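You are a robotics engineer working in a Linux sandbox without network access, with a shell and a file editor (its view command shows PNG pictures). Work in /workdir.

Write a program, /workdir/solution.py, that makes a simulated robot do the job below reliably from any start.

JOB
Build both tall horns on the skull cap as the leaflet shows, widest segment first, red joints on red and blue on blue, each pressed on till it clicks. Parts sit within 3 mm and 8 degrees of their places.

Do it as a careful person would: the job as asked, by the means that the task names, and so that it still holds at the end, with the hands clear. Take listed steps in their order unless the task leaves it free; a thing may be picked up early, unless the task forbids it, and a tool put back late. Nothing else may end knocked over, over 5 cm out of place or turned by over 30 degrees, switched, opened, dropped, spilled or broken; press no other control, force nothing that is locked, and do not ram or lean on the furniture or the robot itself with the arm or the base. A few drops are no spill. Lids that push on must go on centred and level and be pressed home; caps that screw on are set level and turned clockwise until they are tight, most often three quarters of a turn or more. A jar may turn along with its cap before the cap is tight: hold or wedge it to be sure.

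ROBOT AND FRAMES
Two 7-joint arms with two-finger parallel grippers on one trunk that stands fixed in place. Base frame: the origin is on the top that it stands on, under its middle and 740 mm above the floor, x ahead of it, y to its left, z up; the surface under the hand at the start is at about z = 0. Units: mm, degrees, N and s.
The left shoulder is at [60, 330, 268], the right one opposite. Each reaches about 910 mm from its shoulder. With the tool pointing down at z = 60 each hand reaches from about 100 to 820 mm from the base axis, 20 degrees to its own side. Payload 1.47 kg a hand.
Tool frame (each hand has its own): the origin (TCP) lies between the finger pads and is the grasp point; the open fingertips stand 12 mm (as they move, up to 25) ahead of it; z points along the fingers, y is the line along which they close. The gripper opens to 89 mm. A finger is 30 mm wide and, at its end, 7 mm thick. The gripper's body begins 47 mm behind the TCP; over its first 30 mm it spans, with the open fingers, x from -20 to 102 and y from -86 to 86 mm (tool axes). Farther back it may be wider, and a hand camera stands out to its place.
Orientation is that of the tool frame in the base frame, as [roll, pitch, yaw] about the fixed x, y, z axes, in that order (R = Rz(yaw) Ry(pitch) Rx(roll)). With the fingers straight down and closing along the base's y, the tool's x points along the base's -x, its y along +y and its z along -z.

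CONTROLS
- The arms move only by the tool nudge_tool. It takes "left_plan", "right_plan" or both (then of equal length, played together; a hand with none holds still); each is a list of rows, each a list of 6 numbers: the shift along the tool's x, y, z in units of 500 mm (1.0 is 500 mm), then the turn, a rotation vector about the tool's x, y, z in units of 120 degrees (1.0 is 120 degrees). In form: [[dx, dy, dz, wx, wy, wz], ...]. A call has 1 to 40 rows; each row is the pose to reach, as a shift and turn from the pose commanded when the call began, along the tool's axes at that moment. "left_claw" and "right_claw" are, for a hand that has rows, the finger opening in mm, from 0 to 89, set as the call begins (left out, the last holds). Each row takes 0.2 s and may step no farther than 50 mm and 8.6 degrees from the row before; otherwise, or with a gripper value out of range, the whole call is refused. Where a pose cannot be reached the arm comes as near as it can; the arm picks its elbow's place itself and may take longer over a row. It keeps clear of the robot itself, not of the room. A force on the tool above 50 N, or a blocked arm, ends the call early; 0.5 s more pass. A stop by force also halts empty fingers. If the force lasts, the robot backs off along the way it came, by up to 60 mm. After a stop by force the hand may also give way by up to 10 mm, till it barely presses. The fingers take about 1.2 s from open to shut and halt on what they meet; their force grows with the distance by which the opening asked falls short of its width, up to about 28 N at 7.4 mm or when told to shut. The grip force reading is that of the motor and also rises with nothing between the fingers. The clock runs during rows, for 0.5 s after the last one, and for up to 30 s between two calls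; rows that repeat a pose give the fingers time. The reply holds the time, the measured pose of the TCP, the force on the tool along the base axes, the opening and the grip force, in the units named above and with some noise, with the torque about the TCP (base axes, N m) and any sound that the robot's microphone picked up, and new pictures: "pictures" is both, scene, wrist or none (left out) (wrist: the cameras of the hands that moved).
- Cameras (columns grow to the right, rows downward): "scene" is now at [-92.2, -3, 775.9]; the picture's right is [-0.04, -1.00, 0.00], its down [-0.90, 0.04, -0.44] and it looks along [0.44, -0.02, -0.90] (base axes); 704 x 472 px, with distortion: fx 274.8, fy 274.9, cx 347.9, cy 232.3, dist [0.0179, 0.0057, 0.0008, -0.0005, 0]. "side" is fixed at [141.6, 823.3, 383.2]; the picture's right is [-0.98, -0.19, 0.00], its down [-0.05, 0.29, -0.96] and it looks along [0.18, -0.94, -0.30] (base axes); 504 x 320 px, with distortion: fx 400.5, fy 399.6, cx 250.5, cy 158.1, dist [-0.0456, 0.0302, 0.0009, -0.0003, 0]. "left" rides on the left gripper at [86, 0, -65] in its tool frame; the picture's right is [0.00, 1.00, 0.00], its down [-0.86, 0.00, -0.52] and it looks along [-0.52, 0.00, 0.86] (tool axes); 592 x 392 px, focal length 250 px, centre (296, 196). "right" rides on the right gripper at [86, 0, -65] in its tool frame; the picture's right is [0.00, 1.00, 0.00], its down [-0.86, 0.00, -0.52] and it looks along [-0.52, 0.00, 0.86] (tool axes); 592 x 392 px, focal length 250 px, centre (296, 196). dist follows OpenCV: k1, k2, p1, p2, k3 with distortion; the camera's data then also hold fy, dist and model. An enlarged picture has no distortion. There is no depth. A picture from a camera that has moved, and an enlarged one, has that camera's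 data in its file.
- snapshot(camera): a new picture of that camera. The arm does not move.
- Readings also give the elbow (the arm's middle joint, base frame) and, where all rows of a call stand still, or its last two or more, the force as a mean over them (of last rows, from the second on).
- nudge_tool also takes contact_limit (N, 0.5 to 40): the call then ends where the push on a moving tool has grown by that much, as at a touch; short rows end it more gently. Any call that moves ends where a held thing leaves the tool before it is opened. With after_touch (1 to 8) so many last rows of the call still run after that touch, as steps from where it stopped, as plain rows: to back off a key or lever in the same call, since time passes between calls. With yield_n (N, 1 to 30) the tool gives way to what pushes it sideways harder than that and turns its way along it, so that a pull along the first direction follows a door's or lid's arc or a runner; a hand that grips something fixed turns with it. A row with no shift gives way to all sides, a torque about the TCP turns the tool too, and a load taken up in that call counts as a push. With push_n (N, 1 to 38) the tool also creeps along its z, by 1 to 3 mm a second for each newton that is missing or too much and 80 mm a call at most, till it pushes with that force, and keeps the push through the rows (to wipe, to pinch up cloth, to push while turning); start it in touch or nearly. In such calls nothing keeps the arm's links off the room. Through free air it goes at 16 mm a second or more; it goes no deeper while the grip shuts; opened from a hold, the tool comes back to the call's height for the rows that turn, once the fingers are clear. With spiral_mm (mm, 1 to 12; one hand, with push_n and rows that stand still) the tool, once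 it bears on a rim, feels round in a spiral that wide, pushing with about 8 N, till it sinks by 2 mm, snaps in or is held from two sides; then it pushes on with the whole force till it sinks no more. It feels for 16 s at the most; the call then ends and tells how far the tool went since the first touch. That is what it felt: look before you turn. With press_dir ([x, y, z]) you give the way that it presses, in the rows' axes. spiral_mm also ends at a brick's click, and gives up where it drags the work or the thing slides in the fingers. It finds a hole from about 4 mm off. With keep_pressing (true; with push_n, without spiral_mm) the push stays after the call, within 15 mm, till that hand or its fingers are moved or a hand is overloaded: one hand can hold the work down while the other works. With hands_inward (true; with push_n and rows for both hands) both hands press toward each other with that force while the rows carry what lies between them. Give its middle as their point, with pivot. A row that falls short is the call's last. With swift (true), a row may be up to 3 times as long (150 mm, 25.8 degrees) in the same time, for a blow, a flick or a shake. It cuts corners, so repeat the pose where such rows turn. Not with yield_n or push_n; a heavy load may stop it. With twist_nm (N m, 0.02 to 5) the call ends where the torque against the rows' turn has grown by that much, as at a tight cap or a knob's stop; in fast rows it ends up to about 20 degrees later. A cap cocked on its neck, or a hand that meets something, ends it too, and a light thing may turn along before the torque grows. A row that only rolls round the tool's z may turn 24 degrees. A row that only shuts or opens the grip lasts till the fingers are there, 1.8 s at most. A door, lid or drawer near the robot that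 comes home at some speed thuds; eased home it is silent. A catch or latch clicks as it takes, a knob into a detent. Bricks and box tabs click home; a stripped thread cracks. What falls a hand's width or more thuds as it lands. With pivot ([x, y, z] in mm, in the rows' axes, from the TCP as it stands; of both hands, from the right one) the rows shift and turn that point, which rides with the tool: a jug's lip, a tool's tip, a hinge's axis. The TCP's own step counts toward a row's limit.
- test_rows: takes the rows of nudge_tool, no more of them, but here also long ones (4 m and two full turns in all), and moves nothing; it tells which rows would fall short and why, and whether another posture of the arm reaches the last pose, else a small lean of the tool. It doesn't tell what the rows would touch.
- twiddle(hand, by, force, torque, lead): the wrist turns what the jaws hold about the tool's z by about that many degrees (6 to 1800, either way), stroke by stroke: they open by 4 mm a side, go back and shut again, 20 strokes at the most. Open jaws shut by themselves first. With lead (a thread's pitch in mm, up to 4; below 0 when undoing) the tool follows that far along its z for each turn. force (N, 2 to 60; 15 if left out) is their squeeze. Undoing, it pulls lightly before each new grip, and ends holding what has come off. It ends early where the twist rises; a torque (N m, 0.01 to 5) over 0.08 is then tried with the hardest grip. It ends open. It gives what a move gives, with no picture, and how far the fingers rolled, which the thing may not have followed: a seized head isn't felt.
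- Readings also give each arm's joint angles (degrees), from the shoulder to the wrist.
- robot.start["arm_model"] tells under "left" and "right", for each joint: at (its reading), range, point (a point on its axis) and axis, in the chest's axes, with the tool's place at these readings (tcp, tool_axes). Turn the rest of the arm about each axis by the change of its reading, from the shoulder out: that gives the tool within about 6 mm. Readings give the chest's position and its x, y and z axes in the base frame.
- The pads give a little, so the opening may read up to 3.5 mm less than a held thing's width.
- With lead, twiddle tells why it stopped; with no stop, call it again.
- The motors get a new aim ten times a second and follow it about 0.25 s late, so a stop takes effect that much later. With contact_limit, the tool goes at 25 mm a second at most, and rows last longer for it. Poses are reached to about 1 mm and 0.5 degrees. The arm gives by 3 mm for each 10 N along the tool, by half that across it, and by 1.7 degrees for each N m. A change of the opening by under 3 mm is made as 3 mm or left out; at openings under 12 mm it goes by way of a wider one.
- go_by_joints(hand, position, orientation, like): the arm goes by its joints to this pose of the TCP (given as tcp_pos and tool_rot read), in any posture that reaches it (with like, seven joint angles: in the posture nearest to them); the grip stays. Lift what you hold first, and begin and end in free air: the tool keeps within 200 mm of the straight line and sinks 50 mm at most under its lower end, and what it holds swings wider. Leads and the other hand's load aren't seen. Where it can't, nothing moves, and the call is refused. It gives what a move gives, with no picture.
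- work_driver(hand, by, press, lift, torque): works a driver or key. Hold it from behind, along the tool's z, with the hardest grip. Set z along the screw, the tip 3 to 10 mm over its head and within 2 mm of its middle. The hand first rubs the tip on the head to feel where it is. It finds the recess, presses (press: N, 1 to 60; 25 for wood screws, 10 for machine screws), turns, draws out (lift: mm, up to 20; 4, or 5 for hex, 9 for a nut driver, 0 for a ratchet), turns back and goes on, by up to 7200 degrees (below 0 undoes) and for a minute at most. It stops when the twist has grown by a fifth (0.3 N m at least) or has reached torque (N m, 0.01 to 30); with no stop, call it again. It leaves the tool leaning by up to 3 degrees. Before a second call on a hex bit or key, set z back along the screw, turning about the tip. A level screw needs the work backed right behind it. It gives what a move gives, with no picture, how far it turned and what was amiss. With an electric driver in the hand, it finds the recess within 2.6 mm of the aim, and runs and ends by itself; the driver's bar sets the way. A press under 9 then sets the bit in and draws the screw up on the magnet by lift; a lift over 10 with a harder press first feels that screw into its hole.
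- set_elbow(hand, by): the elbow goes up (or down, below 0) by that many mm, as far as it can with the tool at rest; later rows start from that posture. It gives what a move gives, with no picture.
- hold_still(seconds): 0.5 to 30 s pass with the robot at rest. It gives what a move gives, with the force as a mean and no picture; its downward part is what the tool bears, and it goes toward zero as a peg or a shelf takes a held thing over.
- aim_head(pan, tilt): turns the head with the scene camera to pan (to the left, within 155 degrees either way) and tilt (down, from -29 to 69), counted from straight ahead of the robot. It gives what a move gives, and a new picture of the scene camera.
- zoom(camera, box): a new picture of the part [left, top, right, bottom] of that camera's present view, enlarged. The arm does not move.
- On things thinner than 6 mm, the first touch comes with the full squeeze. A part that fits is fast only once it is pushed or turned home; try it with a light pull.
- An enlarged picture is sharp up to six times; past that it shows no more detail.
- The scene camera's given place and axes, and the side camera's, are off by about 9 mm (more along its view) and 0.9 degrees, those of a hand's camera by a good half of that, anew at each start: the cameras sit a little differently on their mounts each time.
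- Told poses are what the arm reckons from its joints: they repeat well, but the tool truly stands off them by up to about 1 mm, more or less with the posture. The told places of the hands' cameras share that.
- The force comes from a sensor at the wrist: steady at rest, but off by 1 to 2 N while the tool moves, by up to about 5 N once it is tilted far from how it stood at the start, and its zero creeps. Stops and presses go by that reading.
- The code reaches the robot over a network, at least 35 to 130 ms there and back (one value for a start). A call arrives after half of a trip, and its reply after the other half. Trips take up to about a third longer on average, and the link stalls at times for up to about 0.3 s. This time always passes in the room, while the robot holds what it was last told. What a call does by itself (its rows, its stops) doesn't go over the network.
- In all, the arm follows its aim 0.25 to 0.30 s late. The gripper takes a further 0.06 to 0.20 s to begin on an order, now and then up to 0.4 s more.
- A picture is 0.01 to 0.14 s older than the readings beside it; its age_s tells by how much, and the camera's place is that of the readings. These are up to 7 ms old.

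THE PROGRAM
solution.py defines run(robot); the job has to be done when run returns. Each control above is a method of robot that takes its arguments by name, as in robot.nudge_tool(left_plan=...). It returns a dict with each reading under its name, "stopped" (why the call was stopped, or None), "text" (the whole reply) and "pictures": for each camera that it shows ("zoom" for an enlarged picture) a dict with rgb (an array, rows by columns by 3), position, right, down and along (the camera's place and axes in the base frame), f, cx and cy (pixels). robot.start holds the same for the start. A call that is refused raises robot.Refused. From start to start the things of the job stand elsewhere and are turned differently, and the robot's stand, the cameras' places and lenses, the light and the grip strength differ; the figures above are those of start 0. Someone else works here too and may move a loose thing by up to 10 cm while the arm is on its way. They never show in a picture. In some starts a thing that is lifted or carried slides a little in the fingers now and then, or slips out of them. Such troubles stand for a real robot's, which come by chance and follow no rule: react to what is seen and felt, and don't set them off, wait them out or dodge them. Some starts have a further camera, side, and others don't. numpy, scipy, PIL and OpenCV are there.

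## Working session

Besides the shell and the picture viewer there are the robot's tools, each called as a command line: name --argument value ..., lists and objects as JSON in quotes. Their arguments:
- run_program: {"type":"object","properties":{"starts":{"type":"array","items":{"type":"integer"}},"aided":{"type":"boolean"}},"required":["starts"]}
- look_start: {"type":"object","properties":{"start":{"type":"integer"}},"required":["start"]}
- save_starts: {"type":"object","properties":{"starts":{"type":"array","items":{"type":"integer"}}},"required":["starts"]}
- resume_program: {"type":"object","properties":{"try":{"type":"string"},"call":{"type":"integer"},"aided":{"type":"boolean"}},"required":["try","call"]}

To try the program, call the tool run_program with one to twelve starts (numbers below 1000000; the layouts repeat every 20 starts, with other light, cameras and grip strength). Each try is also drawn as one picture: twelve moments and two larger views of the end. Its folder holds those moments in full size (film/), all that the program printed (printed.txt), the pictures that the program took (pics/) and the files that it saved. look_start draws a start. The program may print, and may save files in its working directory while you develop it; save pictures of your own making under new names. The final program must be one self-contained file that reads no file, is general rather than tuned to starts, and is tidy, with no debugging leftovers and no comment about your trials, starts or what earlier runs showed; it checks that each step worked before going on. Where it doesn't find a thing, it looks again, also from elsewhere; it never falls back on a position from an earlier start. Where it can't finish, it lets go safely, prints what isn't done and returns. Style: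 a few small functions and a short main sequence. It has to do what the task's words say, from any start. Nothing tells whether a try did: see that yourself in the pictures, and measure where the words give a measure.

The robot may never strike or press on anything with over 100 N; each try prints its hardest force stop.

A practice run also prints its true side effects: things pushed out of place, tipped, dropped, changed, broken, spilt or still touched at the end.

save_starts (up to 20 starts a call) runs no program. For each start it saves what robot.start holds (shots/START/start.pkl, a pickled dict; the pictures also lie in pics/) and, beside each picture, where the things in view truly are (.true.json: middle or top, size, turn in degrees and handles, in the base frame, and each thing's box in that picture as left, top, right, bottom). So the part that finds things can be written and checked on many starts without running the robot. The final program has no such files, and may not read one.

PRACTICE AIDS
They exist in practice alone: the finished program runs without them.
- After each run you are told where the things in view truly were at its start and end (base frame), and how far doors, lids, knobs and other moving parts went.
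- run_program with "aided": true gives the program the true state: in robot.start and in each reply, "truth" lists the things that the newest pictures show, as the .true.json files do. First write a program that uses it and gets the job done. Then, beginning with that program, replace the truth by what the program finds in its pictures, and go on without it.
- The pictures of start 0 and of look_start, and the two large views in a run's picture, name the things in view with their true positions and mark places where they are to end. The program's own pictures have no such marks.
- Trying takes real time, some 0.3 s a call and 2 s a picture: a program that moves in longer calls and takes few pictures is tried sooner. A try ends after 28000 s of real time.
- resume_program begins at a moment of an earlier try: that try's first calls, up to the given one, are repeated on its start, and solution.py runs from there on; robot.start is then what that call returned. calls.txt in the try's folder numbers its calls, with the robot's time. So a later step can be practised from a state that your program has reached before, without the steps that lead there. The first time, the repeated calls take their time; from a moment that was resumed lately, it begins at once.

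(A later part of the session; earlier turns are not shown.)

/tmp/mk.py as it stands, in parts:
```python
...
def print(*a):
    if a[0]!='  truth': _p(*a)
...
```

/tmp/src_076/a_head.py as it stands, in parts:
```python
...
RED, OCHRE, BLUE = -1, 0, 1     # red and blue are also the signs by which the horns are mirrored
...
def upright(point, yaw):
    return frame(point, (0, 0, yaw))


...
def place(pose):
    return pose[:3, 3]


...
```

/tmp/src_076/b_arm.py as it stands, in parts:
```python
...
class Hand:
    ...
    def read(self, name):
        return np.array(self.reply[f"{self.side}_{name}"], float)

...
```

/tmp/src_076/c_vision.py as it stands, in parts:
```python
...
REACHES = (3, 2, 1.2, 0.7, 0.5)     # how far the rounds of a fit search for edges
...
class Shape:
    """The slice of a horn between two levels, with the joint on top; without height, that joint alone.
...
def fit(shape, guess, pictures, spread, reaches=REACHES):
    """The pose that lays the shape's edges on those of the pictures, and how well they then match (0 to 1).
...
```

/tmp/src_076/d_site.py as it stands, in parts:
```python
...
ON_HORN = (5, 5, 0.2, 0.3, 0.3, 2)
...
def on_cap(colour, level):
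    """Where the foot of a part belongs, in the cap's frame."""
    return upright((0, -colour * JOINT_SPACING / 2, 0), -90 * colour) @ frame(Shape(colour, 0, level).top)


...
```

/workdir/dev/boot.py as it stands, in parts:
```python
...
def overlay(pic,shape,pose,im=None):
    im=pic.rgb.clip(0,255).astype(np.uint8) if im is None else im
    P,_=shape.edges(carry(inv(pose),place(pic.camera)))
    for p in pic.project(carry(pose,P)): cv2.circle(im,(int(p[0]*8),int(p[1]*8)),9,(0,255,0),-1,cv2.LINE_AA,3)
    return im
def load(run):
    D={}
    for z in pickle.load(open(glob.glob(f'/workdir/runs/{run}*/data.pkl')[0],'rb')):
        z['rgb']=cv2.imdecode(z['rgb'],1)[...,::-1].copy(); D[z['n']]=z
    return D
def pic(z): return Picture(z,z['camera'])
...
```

```bash
cd /workdir; cat src/d_site* src/e_task*; cat dev/log.py
```

```text
# ---------------------------------------------------------------- finding things

# How far a pose may be off: that of a horn's joint, of a part on a known level, and of a part in the fingers.
ON_HORN = (5, 5, 0.2, 0.3, 0.3, 2)
STANDING, LYING = (5, 5, 0.5, 0.3, 0.3, 15), (5, 5, 1.5, 8, 8, 15)
IN_GRIP, SLID = (1, 1, 0.2, 0.3, 0.3, 1), (5, 5, 5, 5, 5, 5)
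CLEAR_MATCH, GOOD_MATCH, POOR_MATCH = 0.47, 0.34, 0.2
HOVER = 80
# The tool's yaw, pitch and roll, and where the cap then lies in its camera's frame.
CAP_VIEWS = [(90, 0, 0, 0, 0, 260), (90, 20, 0, 0, 0, 180), (180, 0, 0, 60, -30, 180), (180, 0, 0, -60, -30, 180),
             (180, 15, 20, 0, 0, 200), (180, 15, -20, 0, 0, 200), (-90, 0, 0, 0, 0, 180)]


def part_shape(colour, level):
    return Shape(colour, level, level + 1 if level < TIP else 8)


def on_cap(colour, level):
    """Where the foot of a part belongs, in the cap's frame."""
    return upright((0, -colour * JOINT_SPACING / 2, 0), -90 * colour) @ frame(Shape(colour, 0, level).top)


def between(red, blue):
    """The pose midway between two joints, with y toward the red one."""
    dx, dy, _ = red - blue
    return upright((red + blue) / 2, np.degrees(np.arctan2(-dx, dy)))


def turned(rests, point, floors, step=15):
    """Resting poses at a point on each floor, turned every way."""
    return [upright((*point[:2], z), yaw) @ rest for z in floors for rest in rests for yaw in range(0, 360, step)]


class Site:
    """What is known about the board: the cap, the horns built so far and the loose parts."""

    def __init__(self, robot):
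        self.robot, self.room = robot, Room()
        right, left = self.hands = [Hand(robot, side, self.room) for side in ("right", "left")]
        right.other, left.other = left, right
        data = robot.aim_head(pan=0, tilt=64)["pictures"]["scene"]
        camera = np.r_[np.transpose([data[key] for key in ("right", "down", "along", "position")]), [[0, 0, 0, 1]]]
        self.head, self.correction = Picture(data, camera), camera
        self.board, self.cap, self.centre, self.vacated = 10.0, None, None, None
        self.built, self.tried, self.taken_up = {RED: 0, BLUE: 0}, Counter(), set()

    def park(self):
        for hand in sorted(self.hands, key=lambda hand: -distances(hand.read("joint angles")[None], PARKS).min()):
            hand.park()

    def seat(self, colour, level):
        return self.cap @ on_cap(colour, level)

    def survey(self):
        """The head camera's pictures of the board, with the arms out of the way."""
        self.park()
        tiles = []
        for side in (1, -1):
            corners = self.head.project(np.array([(x, side * y, 30) for x in (80, 510) for y in (-50, 500)]))
            box = np.r_[corners.min(0), corners.max(0)].clip(0, np.tile(self.head.size, 2)).astype(int).tolist()
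            tiles.append(Picture(self.robot.zoom(camera="scene", box=box)["pictures"]["zoom"], self.correction))
        return tiles

    def loose_parts(self):
        """Surveys the loose parts' patches of colour and notes them as obstacles."""
        tiles, seen, z = self.survey(), {}, self.board + RISE
        horns = [place(self.seat(colour, level)) for colour, built in self.built.items() for level in range(built + 1 + (built > TIP))]
        eye = place(self.correction)
        taken = [eye + (point - eye) * (eye[2] - z) / (eye[2] - point[2]) for point in horns]
        for tint in (RED, BLUE, OCHRE):
            seen[tint] = [patch for patch in clear_patches(tiles, tint, z) if patch.sharpness > 0.04
                          and all(norm(patch.middle - point) > (25 if tint else 35) for point in taken)]
            taken += [patch.middle for patch in seen[tint] if patch.round]
        self.room.things = {("loose", *patch.middle): (*patch.middle[:2], patch.radius + 8, z + (9 if tint and patch.round else 27))
                            for tint in TINTS for patch in seen[tint]}
        self.note_horns()
        return seen

    def note_horns(self):
        for y in (-45, 0, 45):
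            self.room.things["cap", y] = *carry(self.cap, np.array([0, y, 0]))[:2], 70, self.board + 23
        for colour, built in self.built.items():
            self.room.things[colour, -1] = *place(self.seat(colour, 0))[:2], 30, self.cap[2, 3] + 9
            for level in range(built):
                shape = part_shape(colour, level)
                x, y, z = carry(self.seat(colour, level), shape.top / 2)
                self.room.things[colour, level] = x, y, shape.radii[0] + 8, z + shape.top[2] / 2 + 9

    def note_part(self, shape, pose):
        """Notes the part that is being worked on, in place of its patches."""
        for name in {name for point in carry(pose, shape.spine[::20]) for name in self.room.near(point, 20)}:
            del self.room.things[name]
        middle, skin = carry(pose, shape.top / 2), carry(pose, shape.skin)
        self.room.things["part"] = *middle[:2], norm(skin[..., :2] - middle[:2], axis=-1).max(), skin[..., 2].max() + 9
        self.note_horns()

    def free_spots(self, rest):
        """Poses for setting a part down on either side of the board, as far from the other things as may be."""
        spots = []
        for side in (1, -1):
            points = [carry(self.centre, np.array([x, side * y, 0])) for x in (50, 90, 10, -30) for y in (210, 260, 170, 310)]
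            enough = np.clip(max(map(self.room.space_at, points)) - 10, 38, 55)
            for point in [point for point in points if self.room.space_at(point) > enough][:3]:
                spots += turned([rest], point, [self.board], 30)
        return spots

    def assign(self, options, opening, hands=None):
        """Chooses a hand and one of the options, each a list of straight paths, and parks the other arm out of the way.

        A choice that has been made before for the same part gives way to the others.
        """
        best, choice, known = np.inf, None, {}
        for (option, paths), hand, park in product(options.items(), hands or self.hands, range(len(PARKS))):
            first = paths[0][0]
            cost = norm(place(first) - hand.arm.shoulder) / 3 + 500 * norm(first[:2, 2]) + 15 * park + 90 * self.tried[hand, option]
            for path in paths:
                key = hand, park, path[0].tobytes()
                if cost < best and key not in known:
                    q, clearance = hand.stations(path, opening, hand.other.balls(PARKS[park]))
                    known[key] = awkwardness(q, clearance).min(initial=np.inf, where=clearance > 6)
                cost += known.get(key, 0)
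            if cost < best:
                best, choice = cost, (hand, option, park)
        if not choice:
            raise NoRoom("no hand has room there")
        hand, option, park = choice
        self.tried[hand, option] += 1
        hand.other.park(park)
        return hand, option

    def view(self, point, half=50, height=HOVER):
        """A picture of a point from above, by whichever hand gets there best."""
        options = {(yaw, pitch): [[backed(pointing_down(point, yaw, pitch), height)]]
                   for pitch, yaw in product((0, 15, -20), range(0, 360, 45))}
        hand, option = self.assign(options, 89)
        hand.open_to(89)
        hand.travel(options[option][0], 89)
        return hand.look(point, half)

    def tops(self):
        """The places of the red and the blue horn's topmost joint, in the cap's frame."""
        return [place(on_cap(colour, min(level, TIP))) for colour, level in self.built.items()]

    def sight_joints(self, pictures):
        """Those joints as the pictures show them, while both are bare."""
        joints = self.tops()
        seen = [clear_patches(pictures, colour, self.board + JOINT_HEIGHT + joint[2]) for colour, joint in zip(self.built, joints)]
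        sizes = [norm(np.subtract(*joints))] + [Shape(colour, level, level).face for colour, level in self.built.items()]
        pairs = [(np.abs(np.subtract(sizes, (norm(red.middle - blue.middle), red.radius, blue.radius))).sum(), red, blue)
                 for red, blue in product(*seen) if red.round and blue.round]
        misfit, red, blue = min(pairs, key=lambda pair: pair[0], default=(np.inf, None, None))
        note("sighted", misfit)
        if misfit > 14:
            raise Trouble("the skull cap is not in sight")
        return red.middle, blue.middle

    def sight_cap(self):
        """The cap's pose by the head camera; with a tip on, the other horn's joint tells only how it has shifted."""
        pictures = self.survey()
        if max(self.built.values()) <= TIP:
            return between(*self.sight_joints(pictures)) @ inv(between(*self.tops()))
        joints = {colour: place(self.seat(colour, level)) for colour, level in self.built.items() if level <= TIP}
        shifts = [patch.middle - joint for colour, joint in joints.items() for patch in clear_patches(pictures, colour, joint[2])
                  if patch.round and norm(patch.middle - joint) < 120]
        return frame(min(shifts, key=norm, default=0 * UP)) @ self.cap

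    def measure_joint(self, colour, picture):
        """The pose of a horn's bare joint."""
        level = self.built[colour]
        seat = self.seat(colour, level)
        found, match = fit(Shape(colour, level, level), seat, [picture], ON_HORN, (5, *REACHES))
        note("joint", place(inv(seat) @ found), turn_of(inv(seat) @ found), match)
        if match < GOOD_MATCH or apart(found, seat) > 8:
            raise Trouble("the joint is not where it was")
        return upright(place(found), yaw_of(found))

    def find_top(self, colour):
        """The place of a horn's topmost joint, by the part that lies on it or, if there is none, under it."""
        built = self.built[colour]
        level = max(built - 1, 0)
        shape, seat = part_shape(colour, level) if built else Shape(colour, 0, 0), self.seat(colour, level)
        picture = self.view(carry(seat, shape.top), 60)
        found, match = recognise(shape, [seat @ upright((0, 0, 0), yaw) for yaw in (-20, -10, 0, 10, 20)], picture, STANDING)
        note("top", place(inv(seat) @ found), turn_of(inv(seat) @ found), match)
        if match < GOOD_MATCH:
            raise Trouble("the horn is not where it was")
        return carry(found, shape.top * (not shape.pointed))

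    def follow_cap(self):
        """Finds the cap anew by the tops of its horns, in case that it has been moved."""
        known = self.cap
        with suppress(Trouble):
            self.cap = self.sight_cap()
            self.note_horns()
        try:
            self.cap = between(*map(self.find_top, self.built)) @ inv(between(*self.tops()))
            self.cap[2, 3] = known[2, 3]
        except Trouble:
            self.cap = known
        note("follow", place(inv(known) @ self.cap), yaw_of(inv(known) @ self.cap))
        self.note_horns()

    def inspect(self):
        """Looks the horns over; a tip that has popped off has to be built on again."""
        self.follow_cap()
        for colour, built in self.built.items():
            try:
                self.find_top(colour)
            except Trouble:
                if built <= TIP or not any(hand.popped for hand in self.hands):
                    raise
                self.built[colour] = TIP

    def missing(self):
        """The parts that are still to be built on, in the leaflet's order."""
        return [part_shape(colour, level) for level in range(TIP + 1) for colour in (RED, BLUE) if level >= self.built[colour]]

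    def calibrate(self, hand):
        """Looks at the cap's joints from several sides to find both the cap and the place of the hand's camera."""
        sights = []
        hand.other.park()
        hand.open_to(89)
        for yaw, pitch, roll, *middle in CAP_VIEWS:
            pose = pointing_down((0, 0, 0), yaw * hand.arm.inboard, pitch, roll)
            pose[:3, 3] = place(self.cap) - carry(pose @ hand.mount, np.array(middle))
            if hand.stations([pose], 89, hand.other.balls())[1].max(initial=0) < 10:
                continue
            hand.travel([pose], 89)
            for colour in (RED, BLUE):
                joint, seat = Shape(colour, 0, 0), self.seat(colour, 0)
                picture = hand.look(place(seat), 48)
                eye = place(picture.camera)
                for patch in sorted(clear_patches([picture], colour, seat[2, 3]), key=lambda patch: -patch.radius)[:1]:
                    seat[:3, 3] = eye + (patch.middle - eye) * joint.face / patch.radius
                    found, match = fit(joint, seat, [picture], (5, 5, 10, 0.3, 0.3, 5))
                    if match > GOOD_MATCH:
                        sights.append((hand.pose, colour, carry(inv(picture.camera), place(found))))

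        def solved(x):
            return hand.mount @ frame(x[:3], x[3:6]), self.cap @ upright(x[6:9], x[9])

        def misses(x):
            mount, cap = solved(x)
            offsets = [(carry(inv(tool @ mount) @ cap, place(on_cap(colour, 0))) - seen, unit(seen)) for tool, colour, seen in sights]
            return np.r_[np.ravel([offset - 0.7 * ray * (offset @ ray) for offset, ray in offsets]), x[:3] / 100, x[3:6] / 10]

        x = least_squares(misses, np.zeros(10), loss="soft_l1", f_scale=0.3).x
        agreed = (np.abs(misses(x)[:-6]).reshape(-1, 3).max(1) < 1).sum()
        note("calibrated", x, len(sights), agreed, np.abs(misses(x)).max())
        if agreed < max(9, len(sights) - 3):
            raise Trouble(f"the {hand.side} hand's views of the cap disagree")
        hand.mount, self.cap = solved(x)

    def correct_head(self, tolerance):
        """Sets the head camera's place right by the cap."""
        red, blue = self.sight_joints(self.survey())
        note("head off", place(between(red, blue)) - place(self.cap))
        if apart(between(red, blue), self.cap) > tolerance:
            raise Trouble("the skull cap has been moved")
        self.correction = self.cap @ inv(between(red, blue)) @ self.correction
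        self.correction[:3, 3] += (JOINT_SPACING / norm(red - blue) - 1) * (place(self.correction) - place(self.cap))

    def find_cap(self):
        """Finds the cap with the head camera, then with a hand's, and sets all three cameras' places right by it."""
        self.cap = between(*self.sight_joints(self.survey()))
        self.loose_parts()
        self.cap = between(*self.sight_joints([self.view(place(self.cap), 115, 170)]))
        self.correct_head(90)
        seen = self.loose_parts()
        points = np.array([patch.middle for patch in seen[RED] + seen[BLUE] if patch.round] + [place(self.cap)])
        self.room.widen(points[:, 1], 128)
        self.room.far = points[:, 0].max() + 52
        for hand in self.hands:
            self.calibrate(hand)
        self.board, self.centre = self.cap[2, 3] - JOINT_HEIGHT, self.cap
        self.correct_head(25)

    def sightings(self, shape):
        """Places where a part may be, the likeliest first: by the head camera, then by the hands' cameras."""
< truncated lines 282-402 >
...ddle[:2], site.board), np.degrees(np.arctan2(y, x)) + turn)
    behind = carry(inv(way) @ part, shape.skin)[..., 0].min() - 14
    return {(turn, yaw, pitch): [way_to_take(way @ backed(pointing_down((behind + gone, 0, 2 + abs(pitch) / 4), yaw, pitch), FINGERTIPS))
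                                 for gone in (0, 60)]
            for yaw, pitch in product((90, -90), (0, 20, -20, 35, -35, 45, -45))}


def rake(site, shape, part):
    """Pushes a part out of a tight place."""
    del site.room.things["part"]
    for turn in (0, 45, -45, 90, -90):
        options = strokes(site, shape, part, turn)
        with suppress(NoRoom):
            hand, option = site.assign(options, 0)
            note("rake", hand.side, option)
            (over, start), (_, end) = options[option]
            hand.open_to(0)
            hand.travel([over, start], 0)
            if hand.go(backed(start, 55), rest=2) and not hand.touch(start, 4):
                hand.touch(end, 5)
            hand.go(backed(hand.pose, HOVER), step=20)
            return


def choose_move(site, shape, part):
    """The hand, the grip and the goal of the best move that there is room for."""
    for _ in range(3):
        for grips, goals in moves(site, shape, part):
            options = {(way, n): [way_to_take(part @ inv(grip)), way_to_put(goal @ inv(grip))]
                       for (way, grip), (n, goal) in product(grips.items(), enumerate(goals))}
            with suppress(NoRoom):
                hand, (way, n) = site.assign(options, opening_for(shape))
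                note("way", hand.side, way, place(goals[n]), tilt_of(goals[n]))
                return hand, grips[way], goals[n]
        site.room.make_do()
    rake(site, shape, part)
    raise NoRoom("no hand had room to take it")


def approach(hand, shape, part, grip):
    """Brings the open fingers down round a part, measuring it on the way; returns its pose."""
    hand.open_to(opening_for(shape))
    hand.travel(way_to_take(part @ inv(grip)), opening_for(shape))
    pictures, above = [], FINGERTIPS - carry(grip, shape.skin)[..., 2].min() + 12
    for stage in ("high", "close", "between the fingers"):
        if stage != "high" and not hand.go(backed(part @ inv(grip), above), rest=2):
            raise Trouble("the fingers do not get to it")
        if stage == "between the fingers" and hand.touch(part @ inv(grip), 6) and apart(hand.pose, part @ inv(grip)) > 3:
            raise Trouble("the fingers meet something")
        pictures.append(hand.look(carry(part, shape.top / 2), 40))
        before, (part, match) = part, fit(shape, part, pictures, STANDING)
        last = fit(shape, part, pictures[-1:], STANDING, (0.5,))[1]
        note("pick", hand.side, stage, place(part), yaw_of(part), tilt_of(part), match, last, truth=(shape, part))
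        if last < (GOOD_MATCH if stage == "high" else POOR_MATCH) or apart(part, before) > 5:
            raise Trouble("it is not where it was seen")
    return part


def pick(site, shape):
    """Finds a part and lifts it; returns the hand that holds it and where it is to go."""
    part = site.locate(shape)
    site.note_part(shape, part)
    hand, planned, goal = choose_move(site, shape, part)
    part = approach(hand, shape, part, planned)
    grip = inv(hand.pose) @ part
    grip[1, 3] -= carry(grip @ inv(planned), FINGERTIPS * UP)[1]        # the jaws centre it
    hand.open_to(0)
    if not 2 * shape.radii[:70].min() - 4 < hand.read("width") < 2 * shape.radii.max() + 2:
        hand.open_to(opening_for(shape))
        raise Trouble("the fingers did not shut on it")
    hand.grip, site.vacated = grip, part
    del site.room.things["part"]
    hand.shift(HOVER * UP, step=20)
    check_grip(hand, shape)
    return hand, goal


def check_grip(hand, shape):
    """Measures the held part's pose in the fingers anew."""
    pictures = [hand.look(carry(hand.grip, shape.top / 2), 40, tool=np.eye(4))]
    firm = fit(shape, hand.grip, pictures, IN_GRIP)
    slid = max((fit(shape, hand.grip, pictures, SLID, wide + REACHES) for wide in ((), (7, 5))), key=match_of)
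    note("  in hand", place(inv(hand.grip) @ firm[0]), turn_of(inv(hand.grip) @ firm[0]), firm[1])
    note("  in hand", place(inv(hand.grip) @ slid[0]), turn_of(inv(hand.grip) @ slid[0]), slid[1])
    grip, match = slid if match_of(slid) > 1.2 * match_of(firm) else firm
    if match < POOR_MATCH:
        raise Trouble("it does not sit well in the fingers")
    hand.grip = grip


def tool_for(hand, spot, height=0):
    """The tool's pose that has the held part at a height over a spot."""
    return raised(spot @ inv(hand.grip), height)


def carry_over(hand, shape, spot):
    hand.travel(way_to_put(tool_for(hand, spot)), opening_for(shape))


def let_go(hand, shape):
    hand.grip = None
    hand.open_to(opening_for(shape))
    hand.go(backed(hand.pose, HOVER), step=20, rest=3)


def set_down(site, hand, shape, like):
    """Sets the held part down on a free spot, tilted like the given pose; where it finds no way to one, right below."""
    spots = site.free_spots(shape.tipped(*tilt_of(like)))
    options = {n: [way_to_put(tool_for(hand, spot))] for n, spot in enumerate(spots)}
    for _ in range(4):
        with suppress(NoRoom):
            spot = spots[site.assign(options, opening_for(shape), [hand])[1]]
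            carry_over(hand, shape, spot)
            if hand.go(tool_for(hand, spot, 12), step=20, rest=2):
                break
    for _ in range(16):
        if hand.touch(raised(hand.pose, -25), 3):
            break
    site.note_part(shape, hand.pose @ hand.grip)
    note("set down", place(hand.pose @ hand.grip), tilt_of(hand.pose @ hand.grip), hand.read("wrist_force"), truth=(shape, hand.pose @ hand.grip))
    let_go(hand, shape)
    site.taken_up.discard((shape.colour, shape.level))


def height_over(hand, seat):
    return (hand.pose @ hand.grip)[2, 3] - seat[2, 3]


def slide_on(hand, shape, seat, light, firm):
    """Eases the held part over its peg with a light force, then presses it; tells whether it is far enough on to stay."""
    hand.go(tool_for(hand, seat, 20), step=20, rest=2)
    check_grip(hand, shape)
    hand.go(tool_for(hand, seat, 13), rest=3)
    hand.snapped, rest_force, lowest = False, hand.read("wrist_force"), tool_for(hand, seat, -3)
    hand.touch(lowest, 4)
    note("touch", place(inv(seat) @ hand.pose @ hand.grip), hand.read("wrist_force") - rest_force)
    enough = min(height_over(hand, seat) - 2, 5.3) if shape.pointed else 2      # a tip's joint is tight all the way
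    hand.press(lowest, light, rest_force)
    note("eased", place(inv(seat) @ hand.pose @ hand.grip), hand.snapped)
    if shape.pointed or height_over(hand, seat) < 5.7:
        hand.press(lowest, firm, rest_force, stroke=9, yielding=not shape.pointed)
        note("pressed", place(inv(seat) @ hand.pose @ hand.grip), hand.snapped)
    if not hand.snapped:
        check_grip(hand, shape)
        note("depth", height_over(hand, seat), enough)
    return hand.snapped or height_over(hand, seat) < enough


def set_on(site, hand, shape):
    """Puts the held part on its peg, as far as the grip allows, and lets go; returns where it sits."""
    site.taken_up.add((shape.colour, shape.level))
    carry_over(hand, shape, site.seat(shape.colour, shape.level))
    check_grip(hand, shape)
    seat = site.measure_joint(shape.colour, hand.look(place(site.seat(shape.colour, shape.level)), 36))
    if not any(slide_on(hand, shape, seat, *forces) for forces in (TIP_FORCES if shape.pointed else SEGMENT_FORCES)):
        raise Trouble("it does not go over its peg")
    let_go(hand, shape)
    return seat


def press_home(hand, shape, seat):
    """Presses with the shut fingertips: a tip on its point, a segment as nearly over its socket as its own peg allows."""
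    lean = shape.top * [1, 1, 0]
    if shape.pointed:
        spot = shape.top
    elif norm(lean) < shape.peg - 2:
        spot = (RISE + shape.peg_height) * UP
    else:
        spot = shape.top - unit(lean) * (shape.peg + 16.5)
    x, y, _ = seat[:3, :3] @ lean
    tool = max((backed(pointing_down(carry(seat, spot), np.degrees(np.arctan2(way * y, way * x)), 11 * way * shape.pointed), 23)
                for way in (1, -1)), key=lambda tool: tool[:3, 0] @ hand.pose[:3, 0])
    hand.go(raised(tool, 22), claw=0, rest=5)
    rest_force = hand.read("wrist_force")
    hand.touch(raised(tool, -4), 3)
    hand.press(raised(tool, -5), 45, rest_force, yielding=not shape.pointed)
    note("pressed home", place(inv(tool) @ hand.pose), hand.snapped)
    hand.shift(50 * UP, step=20)
    hand.open_to(89)


def click_on(site, hand, shape):
    """Puts the held part on its horn and presses it till it clicks; returns where it sits."""
    seat = set_on(site, hand, shape)
    for _ in range(2):
        if not hand.snapped:
            press_home(hand, shape, seat)
    if not hand.snapped:
        raise Trouble("it does not click")
    return seat


def sits(shape, seat, picture):
    found, match = fit(shape, seat, [picture], STANDING)
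    note("sits", place(inv(seat) @ found), turn_of(inv(seat) @ found), match, truth=(shape, seat))
    return match > POOR_MATCH and apart(found, seat) < 3


def clear_hands(site, shape):
    """Lifts the hands off the work, and stands a part that is still held back on the board."""
    for hand in site.hands:
        if hand.grip is not None:
            hand.shift(40 * UP, step=20)
            set_down(site, hand, shape, site.vacated)
        else:
            hand.open_to(max(opening_for(shape), hand.read("width")))
            if hand.room.clearance(hand.balls(), hand.other.balls()) < 10:
                hand.go(backed(hand.pose, HOVER), step=20)


def bring(site, shape):
    """Gets a part onto its horn, beginning anew where a step goes wrong; returns the hand and the seat."""
    site.tried, failed = Counter(), False
    for _ in range(10):
        try:
            if failed:
                clear_hands(site, shape)
                site.follow_cap()
            hand, goal = pick(site, shape)
            if apart(goal, site.seat(shape.colour, shape.level)) < 1:
                return hand, click_on(site, hand, shape)
            set_down(site, hand, shape, goal)
            failed = False
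        except Trouble as trouble:
            print(f"{name_of(shape)}: {trouble}; beginning anew")
            note("TROUBLE", trouble)
            failed = True
    raise Trouble("it could not be brought to its place")


def add(site, shape):
    """Builds one part on."""
    note("PART", shape.level, shape.colour)
    hand, seat = bring(site, shape)
    site.built[shape.colour] += 1
    site.note_horns()
    if not sits(shape, seat, hand.look(carry(seat, shape.top / 2), 42)) or hand.popped or hand.other.popped:
        site.inspect()


def name_of(shape):
    return f"{NAMES[shape.colour]} " + ("tip" if shape.pointed else f"segment {shape.level + 1}")


def find_cap(site):
    for _ in range(3):
        with suppress(Trouble):
            return site.find_cap()
    site.find_cap()


def run(robot):
    site = Site(robot)
    shape = site.missing()[0]
    try:
        find_cap(site)
        note("cap", place(site.cap), yaw_of(site.cap))
        for _ in range(3):
            for shape in site.missing():
                add(site, shape)
    except (Trouble, robot.Refused) as trouble:
        print(f"Stopped at the {name_of(shape)}: {trouble}.")
        with suppress(Trouble, robot.Refused):
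            clear_hands(site, shape)
    else:
        print("Every part that was built on has clicked and sits in its place.")
    with suppress(Trouble, robot.Refused):
        site.park()
    print("Not done:", ", ".join(map(name_of, site.missing())) or "nothing")


import pickle, time, json, traceback
np.set_printoptions(suppress=True,precision=1,linewidth=250,sign=' ')
ROBOT=None
def fmt(a):
    if isinstance(a,(float,np.floating)): return '%.2f'%a
    return str(a)
def note(*a,truth=None):
    t=''
    if truth and ROBOT.aided:
        shape,pose=truth
        T=[u for u in ROBOT.robot.snapshot(camera=ROBOT.side).get('truth',[]) if 'jointed' in u['name']] if 0 else [u for u in ROBOT.truth if 'jointed' in u['name']]
        c=carry(pose,shape.top/2+4*UP*(not shape.pointed))
        if T:
            u=min(T,key=lambda u:norm(u['centre']-c))
            t=f"| true {u['centre']} yaw err {(yaw_of(pose)-u['yaw']-180*(shape.colour<0)+180)%360-180:.1f} tilt {u.get('tilt')} z {u['foot_top_z']}"
    line=' '.join(fmt(x) for x in a)+' '+t
    print(f'[{ROBOT.n}]',line,file=ROBOT.g,flush=True); print('   #',line,file=ROBOT.f,flush=True)
class Logged:
    def __init__(s, robot):
        s.robot=robot; s.start=robot.start; s.Refused=robot.Refused; s.n=0; s.f=open('log.txt','w'); s.g=open('notes.txt','w'); s.last=robot.start; s.truth=robot.start.get('truth'); s.aided=bool(s.truth); s.pics=[]
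    def __getattr__(s,name):
        def call(**a):
            s.n+=1; side=s.side=a.get('hand') or ('left' if 'left_plan' in a or a.get('camera')=='left' else 'right')
            args={k:(np.round(np.array(v[-1])*[500,500,500,120,120,120],1).tolist()+[len(v)] if k.endswith('plan') else np.round(v,1).tolist() if isinstance(v,list) else v) for k,v in a.items()}
            try: r=getattr(s.robot,name)(**a)
            except s.Refused as e:
                s.n-=1; print('REFUSED',name,args,e,file=s.f,flush=True); raise
            if r.get('truth'): s.truth=r['truth']
            if name=='zoom':
                s.lastpic=r['pictures']['zoom']; s.lastpic['n']=s.n; print(s.n,name,args,file=s.f,flush=True); return r
            if name=='snapshot': return r
            s.last=r
            extra=[l for l in r['text'].split('\n') if not l.startswith(('left_','right_','clock','chest','head','left joints','right joints'))]
            if any('thud' in l or 'left the' in l or 'blocked' in l for l in extra): print(f'[{s.n}] EVENT',extra,file=s.g,flush=True)
            if any('snap' in l for l in extra): print(f'[{s.n}] SNAP between',s.force,r[side+'_wrist_force'],file=s.g,flush=True)
            s.force=r[side+'_wrist_force']
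            print(s.n,name,args,'->',r['clock'],r[side+'_tcp_pos'],r[side+'_tool_rot'],'F',r[side+'_wrist_force'],'M',r[side+'_moment'],'w',r[side+'_width'],'q',np.round(r[side+'_joint angles']).astype(int).tolist(),extra,file=s.f,flush=True)
            return r
        return call
_init=Picture.__init__
def _keep(self,data,camera):
    _init(self,data,camera)
    if ROBOT and 'n' in data: ROBOT.pics.append(dict(n=data['n'],f=data['f'],cx=data['cx'],cy=data['cy'],camera=camera.copy(),truth=ROBOT.truth,rgb=cv2.imencode('.jpg',data['rgb'][...,::-1],[1,96,cv2.IMWRITE_JPEG_SAMPLING_FACTOR,cv2.IMWRITE_JPEG_SAMPLING_FACTOR_444])[1]))
Picture.__init__=_keep
_run=run
def run(robot):
    global ROBOT
    ROBOT=Logged(robot)
    try: _run(ROBOT)
    finally:
        pickle.dump(ROBOT.pics,open('data.pkl','wb')); print('calls',ROBOT.n,'clock',ROBOT.last['clock'])
```

```bash
cd /workdir; sed -n 232,290p src/b_arm.py; echo ......; sed -n 275,329p src/d_site.py; sed -n 1,80p src/e_task.py
```

```text
        """Cost and least clearance of joint moves along chains of postures; a tight start only has to be left."""
        start, end = chains[:, :-1], chains[:, 1:]
        length = norm((end - start) * [1, 1, 1, 1, 0.7, 0.7, 0.4], axis=-1)
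        share = np.linspace(0, 1, int(np.clip(length.max() / 6, 8, 24)))[:, None, None, None]
        q = start + (end - start) * share
        clearance = self.room.clearance(self.balls(q), self.other.balls())
        covered = np.cumsum(length, 1) - length * (1 - share[..., 0])
        clearance += np.maximum(wanted - clearance[0, 0, 0] - 0.3 * covered, 0)
        tool = self.arm.forward(q)[2]
        z, astray = tool[..., 2], norm(tool - tool[0] - (tool[-1] - tool[0]) * share, axis=-1)
        lowest = np.maximum(z[[0, -1]].min(0) - 55, np.minimum(z[0, :, :1], z[-1, :, -1:]).clip(max=110) - 35)
        clearance = np.min([clearance, 165 - astray, z - lowest], 0)
        least, tight = clearance.min((0, 2)), (np.maximum(22 - clearance, 0) ** 2).mean(0)
        return (length * (0.5 + tight / 30)).sum(1) + 10 * np.maximum(wanted - least, 0) ** 1.5, least

    def plan(self, goals, costs, fewest):
        """A clear chain of postures to one of the goals, with as few stops as will do."""
        here = self.read("joint angles")
        wanted = np.clip(self.room.clearance(self.balls(goals), self.other.balls()).max() - 2, 4, 16)
        best = np.inf, None, None
        for stops in range(fewest, 4):
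            goal = self.random.integers(len(goals), size=150) if stops else np.arange(len(goals))
            chains = here + (goals[goal, None] - here) * np.linspace(0, 1, stops + 2)[:, None]
            kept = 0
            for spread in (30, 25, 20, 14, 10, 7, 4) if stops else (0,):
                inner = chains[kept:, 1:-1]
                inner += self.random.normal(0, spread, inner.shape) * (self.random.random(inner.shape) < 0.7)
                inner[:] = inner.clip(LOWEST + 6, HIGHEST - 6)
                cost, least = self.rate(chains, wanted)
                cost += costs[goal] + 40 * stops
                order = np.argsort(cost)[:8]
                if cost[order[0]] < best[0]:
                    best = cost[order[0]], chains[order[0], 1:], least[order[0]]
                order, kept = np.resize(order, 64), 8
                chains, goal = chains[order], goal[order]
            if best[2] >= wanted:
                break
        return best[1] if best[2] >= wanted - 8 else None

    def reach(self, goals, costs):
        for fewest in (0, 0, 1, 2, 2):
            chain = self.plan(goals, costs, fewest)
            if chain is not None and all(self.take_posture(q) for stop in chain for q in self.steps_to(stop)):
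                return
        raise NoRoom(f"the {self.side} arm finds no clear way")

    def steps_to(self, q):
        """Postures on the straight way to another, close together, as the arm strays from it in a long move."""
        here = self.read("joint angles")
        return np.linspace(here, q, int((np.abs(q - here) / LONGEST_STEP).max()) + 2)[1:]

    def take_posture(self, q):
        _, _, point, turn = self.arm.forward(q)
        try:
            reply = self.robot.go_by_joints(
                hand=self.side, position=point.tolist(), like=q.tolist(),
                orientation=Rotation.from_matrix(turn).as_euler("xyz", degrees=True).tolist())
        except self.robot.Refused:
            return False
......
        for hand in self.hands:
            self.calibrate(hand)
        self.board, self.centre = self.cap[2, 3] - JOINT_HEIGHT, self.cap
        self.correct_head(25)

    def sightings(self, shape):
        """Places where a part may be, the likeliest first: by the head camera, then by the hands' cameras."""
        def doubt(patch):
            if shape.pointed:
                return abs(patch.radius - 14) + 20 * (carry(inv(self.centre), patch.middle)[1] * shape.colour > 0)
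            return abs(patch.radius - shape.face) if patch.round else 1.6

        def likeliest(found):
            return sorted([patch for patch in found if patch.middle[0] < self.room.far + 15
                           and abs(carry(inv(self.centre), patch.middle)[1]) < 410], key=doubt)

        tints = (OCHRE, shape.colour) if shape.pointed else (shape.colour,)
        for count in (1, 3, 8):
            seen = self.loose_parts()
            yield from likeliest([patch for tint in tints for patch in seen[tint]])[:count]
        for x, y in product((-70, 90), (-160, -290, 160, 290)):
            point = carry(self.centre, np.array([x, y * shape.colour, RISE - JOINT_HEIGHT]))
            with suppress(Trouble):
                yield from likeliest(clear_patches([self.view(point, 110, 170)], tints[0], point[2]))[:1]

    def identify(self, shape, picture, point):
        """The pose of a part near a point, standing or toppled; None unless it matches better than the parts most like it."""
        standing, lying = [shape.tipped(0, 0)], list(shape.toppled())
        pose, match = None, 0
        for rests, floors, spread, trust in ((standing, [self.board], STANDING, 1), (standing, [0], STANDING, 0.8),
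                                             (lying, [self.board, 0], LYING, 0.78)):
            found, score = recognise(shape, turned(rests, point, floors), picture, spread)
            if trust * score >= match:
                pose, match = found, trust * score
        alike = [(-shape.colour, TIP)] if shape.pointed else [(shape.colour, level) for level in range(TIP) if abs(level - shape.level) == 1]
        rivals = [recognise(rival, turned([rival.tipped(0, 0)], carry(pose, shape.middle), [self.board]), picture, STANDING, 10)[1]
                  for rival in starmap(part_shape, alike)]
        note("locate", point, place(pose), yaw_of(pose), tilt_of(pose), match, np.array(rivals) * 100, truth=(shape, pose))
        return pose if match > max(GOOD_MATCH, *rivals) else None

    def locate(self, shape):
        """The pose of a loose part; one that has been taken up to its peg may have been left there."""
        if (shape.colour, shape.level) in self.taken_up:
            seat = self.seat(shape.colour, shape.level)
            guesses = [raised(seat, 4) @ frame(turn=(*tilt, 0)) for tilt in product((0, -16, 16), repeat=2)]
            pose, match = recognise(shape, guesses, self.view(carry(seat, shape.top)), LYING, 8)
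            note("on peg?", place(inv(seat) @ pose), match)
            if match > CLEAR_MATCH:
                return pose
        for sighting in self.sightings(shape):
            with suppress(Trouble):
                pose = self.identify(shape, self.view(sighting.middle), sighting.middle)
                if pose is not None:
                    return pose
        raise Trouble("it is not to be found")


# ---------------------------------------------------------------- the job

# What comes nearest to the floor when the tool is slanted: the fingertips, the camera and the gripper's back.
TOOL_CORNERS = np.array([(15, 0, FINGERTIPS), (-15, 0, FINGERTIPS), (106, 0, -51), (-66, 0, -110)])
# The light and the firm push of each go at a peg; pressed harder, a tip slides askew in the fingers.
SEGMENT_FORCES, TIP_FORCES = [(10, 43), (10, 43), (25, 43)], [(10, 19), (10, 23), (10, 27)]


def opening_for(shape):
    return 2 * shape.radii[0] + 16


def upright_grips(shape, highest):
    """Poses of a standing part in the tool frame, by the tool's slant: the pads lie along its lean, low on its flanks."""
    grips = {}
    for (slant, toward), side in product([(0, 0), *product((16, 28), range(0, 360, 45))], (1, -1)):
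        z = (upright((0, 0, 0), toward) @ frame(turn=(0, 180 + slant, 0)))[:3, 2]
        y = side * unit(np.cross(shape.spine[60], z))
        tool = np.eye(4)
        tool[:3, :3] = np.c_[np.cross(y, z), y, z]
        height = 3.5 + np.abs(tool[2, :2]) @ [15, opening_for(shape) / 2 + 4]
        tool[:3, 3] = shape.at(height + 3) - 3 * UP
        if height < highest:
            grips[slant, toward, side] = inv(backed(tool, FINGERTIPS))
    return grips


def side_grips(shape, tilts, toward):
    """Grips on a toppled part's flanks that keep the hand off the floor both as it lies and as it is to be set down."""
    grips, rests = {}, [shape.tipped(tilt, toward) for tilt in tilts]
    for tilt, turn in product(range(int(min(tilts)) - 30, int(max(tilts)) + 31, 3), (0, 180)):
        part = shape.tipped(tilt, toward)
        tool = pointing_down(carry(part, shape.at(min(shape.top[2] / 2, 20))), toward + turn)
        for depth, aside in product((9, 6, 4.5, 3), (0, 5, -5, 10, -10)):
            grip = inv(tool @ frame((aside, 0, depth - FINGERTIPS))) @ part
            if all(carry(rest @ inv(grip), TOOL_CORNERS)[:, 2].min() > 1.5 for rest in rests):
                grips.setdefault((tilt, turn), grip)
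    return grips


def stands(site, part):
    return tilt_of(part)[0] < 2 and part[2, 3] < site.board + 5


def moves(site, shape, part):
    """Grips on a part and poses to take it to, the best first: its seat, else a free spot where it is easier to take."""
    tilt, toward = tilt_of(part)
    if stands(site, part):
        yield upright_grips(shape, 4 if shape.pointed else 17), [site.seat(shape.colour, shape.level)]
    if tilt < 30:
        yield upright_grips(shape, 17), site.free_spots(shape.tipped(0, 0))
        return
    overhang = shape.radii[0] - shape.middle @ upright((0, 0, 0), toward)[:3, 0]
    rocking = np.degrees(np.arctan2(overhang, shape.middle[2]))     # let go at less than this tilt, it falls onto its foot
    for goal in (100, tilt) if tilt > 135 else (np.clip(tilt - 80, 0, 0.55 * rocking), 0.75 * rocking, tilt):
        yield side_grips(shape, (tilt, goal), toward), site.free_spots(shape.tipped(goal, toward))


def way_to_take(tool):
    return [backed(tool, HOVER), tool]


def way_to_put(tool):
    return [backed(raised(tool, 30), HOVER - 30), tool]


def strokes(site, shape, part, turn):
    """Ways to push a part with the side of the shut fingers, turned by so much from the direction of open ground."""
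    middle = carry(part, shape.middle)
    x, y, _ = carry(site.centre, np.array([30, np.copysign(200, carry(inv(site.centre), middle)[1]), 0])) - middle
    way = upright((*middle[:2], site.board), np.degrees(np.arctan2(y, x)) + turn)
    behind = carry(inv(way) @ part, shape.skin)[..., 0].min() - 14
    return {(turn, yaw, pitch): [way_to_take(way @ backed(pointing_down((behind + gone, 0, 2 + abs(pitch) / 4), yaw, pitch), FINGERTIPS))
                                 for gone in (0, 60)]
            for yaw, pitch in product((90, -90), (0, 20, -20, 35, -35, 45, -45))}


def rake(site, shape, part):
```

```bash
cd /workdir; cat dev/boot.py; grep -n -B8 -A6 "TROUBLE" runs/076_start326/notes.txt | head -80; ls runs/076_start326 runs/076_start326/pics | head -40
```

```text
import pickle,glob,json,time,sys
for f in ('src/a_head','src/b_arm','src/c_vision','src/d_site','src/e_task','dev/mont','dev/mock2'): exec(open('/workdir/'+f+'.py').read())
np.set_printoptions(suppress=True,precision=2,linewidth=190)
NOMINAL=frame((86, 0, -65), (0, -31.2, 0)) @ frame(turn=(0, 0, 90))
def note(*a,truth=None): print(*a)
def overlay(pic,shape,pose,im=None):
    im=pic.rgb.clip(0,255).astype(np.uint8) if im is None else im
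    P,_=shape.edges(carry(inv(pose),place(pic.camera)))
    for p in pic.project(carry(pose,P)): cv2.circle(im,(int(p[0]*8),int(p[1]*8)),9,(0,255,0),-1,cv2.LINE_AA,3)
    return im
def load(run):
    D={}
    for z in pickle.load(open(glob.glob(f'/workdir/runs/{run}*/data.pkl')[0],'rb')):
        z['rgb']=cv2.imdecode(z['rgb'],1)[...,::-1].copy(); D[z['n']]=z
    return D
def pic(z): return Picture(z,z['camera'])
def fake_site(start,cap,built,tiles=None):
    s=Site.__new__(Site); s.robot=Mock(start); s.room=Room()
    r,l=s.hands=[Hand(s.robot,k,s.room) for k in ('right','left')]; r.other,l.other=l,r
    s.cap=cap; s.board=cap[2,3]-46; s.built=built; s.centre=cap; s.tried=Counter(); s.vacated=None; s.taken_up=set()
    if tiles:
        s.correction=tiles[0]['camera']
        s.survey=lambda:[pic(t) for t in tiles]
    return s
7-[110] sighted 1.41 
8-[110] head off [ 0.6 -3.4  0. ] 
9-[110] cap [260.3  -9.6  55.2] 0.06 
10-[110] PART 0 -1 
11-[116] locate [ 365.4  231.5   36.2] [ 364.8  230.6    8.8] 99.41 [ 0.1 -9. ] 0.65 [ 25.4] 
12-[116] way left (0, 0, 1) [ 260.2   36.4   55.2] [   0. -180.] 
13-[120] pick left high [ 364.9  230.3    8.6] 97.52 [  0.2 -10.1] 0.65 0.67 
14-[122] pick left close [ 364.8  230.3    8.6] 97.38 [  0.2 -11.7] 0.37 0.07 
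15:[122] TROUBLE it is not where it was seen 
16-[127] sighted 1.51 
17-[133] top [ 0.1  0.2 -0.1] [ 0.   0.1 -9.7] 0.51 
18-[139] top [ 0.4 -0.4 -0.2] [ 0.   0.  -0.2] 0.71 
19-[139] follow [-0.3 -0.2  0. ] -0.16 
20-[149] locate [ 336.   238.8   36.2] [ 335.9  237.5    8.8] 100.33 [   0.   141.1] 0.60 [ 26.5] 
21-[149] way left (16, 0, -1) [ 260.1   36.2   55.2] [   0. -180.] 
22-[155] pick left high [ 335.7  237.4    8.9] 100.26 [   0.   108.5] 0.68 0.69 
23-[157] pick left close [ 335.8  237.6    9.1] 100.84 [   0.   120.8] 0.47 0.68 
24-[160] pick left between the fingers [ 335.8  237.7    9. ] 100.68 [  0.1  40.4] 0.51 0.66 
25-[163]   in hand [ 0.3  0.1 -0.1] [-0.   0.1 -0. ] 0.63 
26-[163]   in hand [ 0.2  0.1 -0.2] [-0.   0.3 -0.6] 0.66 
27-[167]   in hand [ 0.  0. -0.] [ 0.  0.  0.] 0.65 
28-[167]   in hand [-0.1  0.1 -0.1] [ 0.1  0.3  0.4] 0.67 
29-[168] joint [ 1.6  0.1  0. ] [-0.   0.   0.3] 0.27 
30:[168] TROUBLE the joint is not where it was 
31-[175] set down [ 349.2  250.1    8.8] [  0.1  66.5] [ 0.  -0.6  0.9] 
32-[181] sighted 1.51 
33-[187] top [ 0.2  0.  -0.1] [ 0.  -0.   3.6] 0.57 
34-[193] top [ 0.2 -0.5 -0.3] [-0.  -0.   0.4] 0.70 
35-[193] follow [-0.   0.1  0. ] -0.18 
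36-[205] locate [ 351.2  249.1   36.2] [ 349.4  249.5    8.7] 27.32 [  0.1 -48.4] 0.64 [ 21.9] 
runs/076_start326:
calls.txt
data.pkl
film
film.png
log.txt
notes.txt
pics
printed.txt
solution.py

runs/076_start326/pics:
000_left.json
000_left.png
000_right.json
000_right.png
000_scene.json
000_scene.png
000_side.json
000_side.png
001_scene.json
001_scene.png
009_zoom.json
009_zoom.png
010_zoom.json
010_zoom.png
011_zoom.json
011_zoom.png
012_zoom.json
012_zoom.png
019_zoom.json
019_zoom.png
024_zoom.json
024_zoom.png
025_zoom.json
025_zoom.png
026_zoom.json
026_zoom.png
027_zoom.json
027_zoom.png
```

```bash
cd /workdir; cat > /tmp/v326.py <<'EOF'
exec(open('/workdir/dev/boot.py').read())
D=load('076_start326')
ims=[]
seat=upright((260.1,36.2,55.2),90.06)
for n in (168,):
    p=pic(D[n]); 
    f,m=fit(Shape(RED,0,0),seat,[p],ON_HORN,(5,*REACHES)); print(n,place(inv(seat)@f),m)
    ims.append(D[n]['rgb']); ims.append(overlay(p,Shape(RED,0,0),f))
cv2.imwrite('/tmp/v326.png',np.hstack(ims)[...,::-1])
EOF
python /tmp/v326.py; grep -h "\] joint" runs/07[016]_start*/notes.txt | awk '{print $NF}' | sort -n | head -20 | tr '\n' ' '; grep -h "\] joint" runs/07[016]_start*/notes.txt | wc -l
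```

```text
168 [1.62 0.09 0.  ] 0.29380178976494725
0.27 0.38 0.38 0.40 0.43 0.46 0.46 0.46 0.46 0.47 0.47 0.47 0.47 0.47 0.48 0.48 0.48 0.48 0.48 0.49 392
```

View /tmp/v326.png

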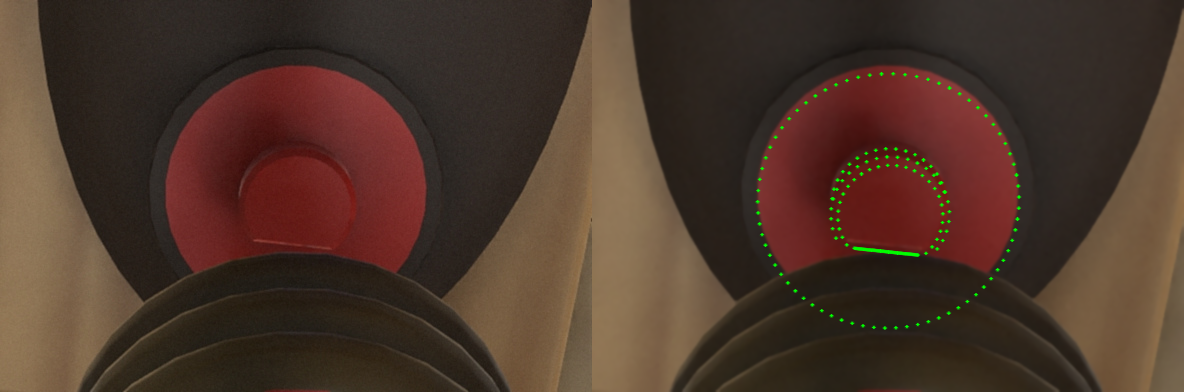

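```bash
cd /workdir; cat > /tmp/v326.py <<'EOF'
exec(open('/workdir/dev/boot.py').read())
import re,os
out=[]
for d in sorted(glob.glob('/workdir/runs/07[16]_start*')):
    run=os.path.basename(d); D=None; cap=None
    for line in open(d+'/notes.txt'):
        nums=lambda s:[float(x) for x in re.findall(r'-?\d+\.?\d*',s)]
        m=re.match(r'\[(\d+)\] (\w+)(.*)',line)
        if not m: continue
        n,k,rest=int(m[1]),m[2],m[3]
        if k=='cap': v=nums(rest); cap=upright(v[:3],v[3])
        if k=='follow': v=nums(rest); cap=cap@upright(v[:3],v[3])
        if k=='PART': level,colour=map(int,nums(rest))
        if k=='joint' and nums(rest)[-1]<0.5:
            D=D or load(run); p=pic(D[n]); seat=cap@on_cap(colour,level); j=Shape(colour,level,level)
            r=[fit(j,seat,[p],ON_HORN,R) for R in ((5,*REACHES),REACHES,REACHES[2:])]
            print(run,n,level,colour,*[(place(inv(seat)@f)[:2],round(m,2)) for f,m in r])
EOF
python /tmp/v326.py
```

```text
071_start312 485 3 1 (array([-0.88,  0.15]), np.float64(0.53)) (array([-0.88,  0.15]), np.float64(0.53)) (array([-0.87,  0.15]), np.float64(0.53))
071_start313 777 6 1 (array([0.93, 1.23]), np.float64(0.56)) (array([0.94, 1.23]), np.float64(0.56)) (array([0.62, 1.1 ]), np.float64(0.35))
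071_start314 428 3 -1 (array([-0.56, -0.67]), np.float64(0.49)) (array([-0.56, -0.68]), np.float64(0.49)) (array([-0.55, -0.68]), np.float64(0.49))
071_start314 728 6 -1 (array([-0.32, -1.14]), np.float64(0.55)) (array([-0.32, -1.14]), np.float64(0.55)) (array([-0.31, -1.14]), np.float64(0.55))
071_start316 788 6 1 (array([1.24, 1.49]), np.float64(0.55)) (array([1.24, 1.49]), np.float64(0.55)) (array([-0.37, -0.18]), np.float64(0.17))
071_start317 274 1 1 (array([-0.68, -0.63]), np.float64(0.55)) (array([-0.68, -0.63]), np.float64(0.55)) (array([-0.68, -0.63]), np.float64(0.55))
071_start317 518 4 -1 (array([-0.28, -1.27]), np.float64(0.54)) (array([-0.28, -1.27]), np.float64(0.54)) (array([-0.28, -1.27]), np.float64(0.54))
071_start317 767 6 1 (array([1.29, 0.85]), np.float64(0.55)) (array([1.3 , 0.85]), np.float64(0.54)) (array([1.17, 0.85]), np.float64(0.53))
076_start326 168 0 -1 (array([1.63, 0.04]), np.float64(0.29)) (array([1.59, 0.09]), np.float64(0.3)) (array([ 0.05, -0.25]), np.float64(0.65))
076_start329 228 1 -1 (array([-0.17, -0.37]), np.float64(0.4)) (array([-0.17, -0.37]), np.float64(0.4)) (array([-0.15, -0.35]), np.float64(0.41))
```

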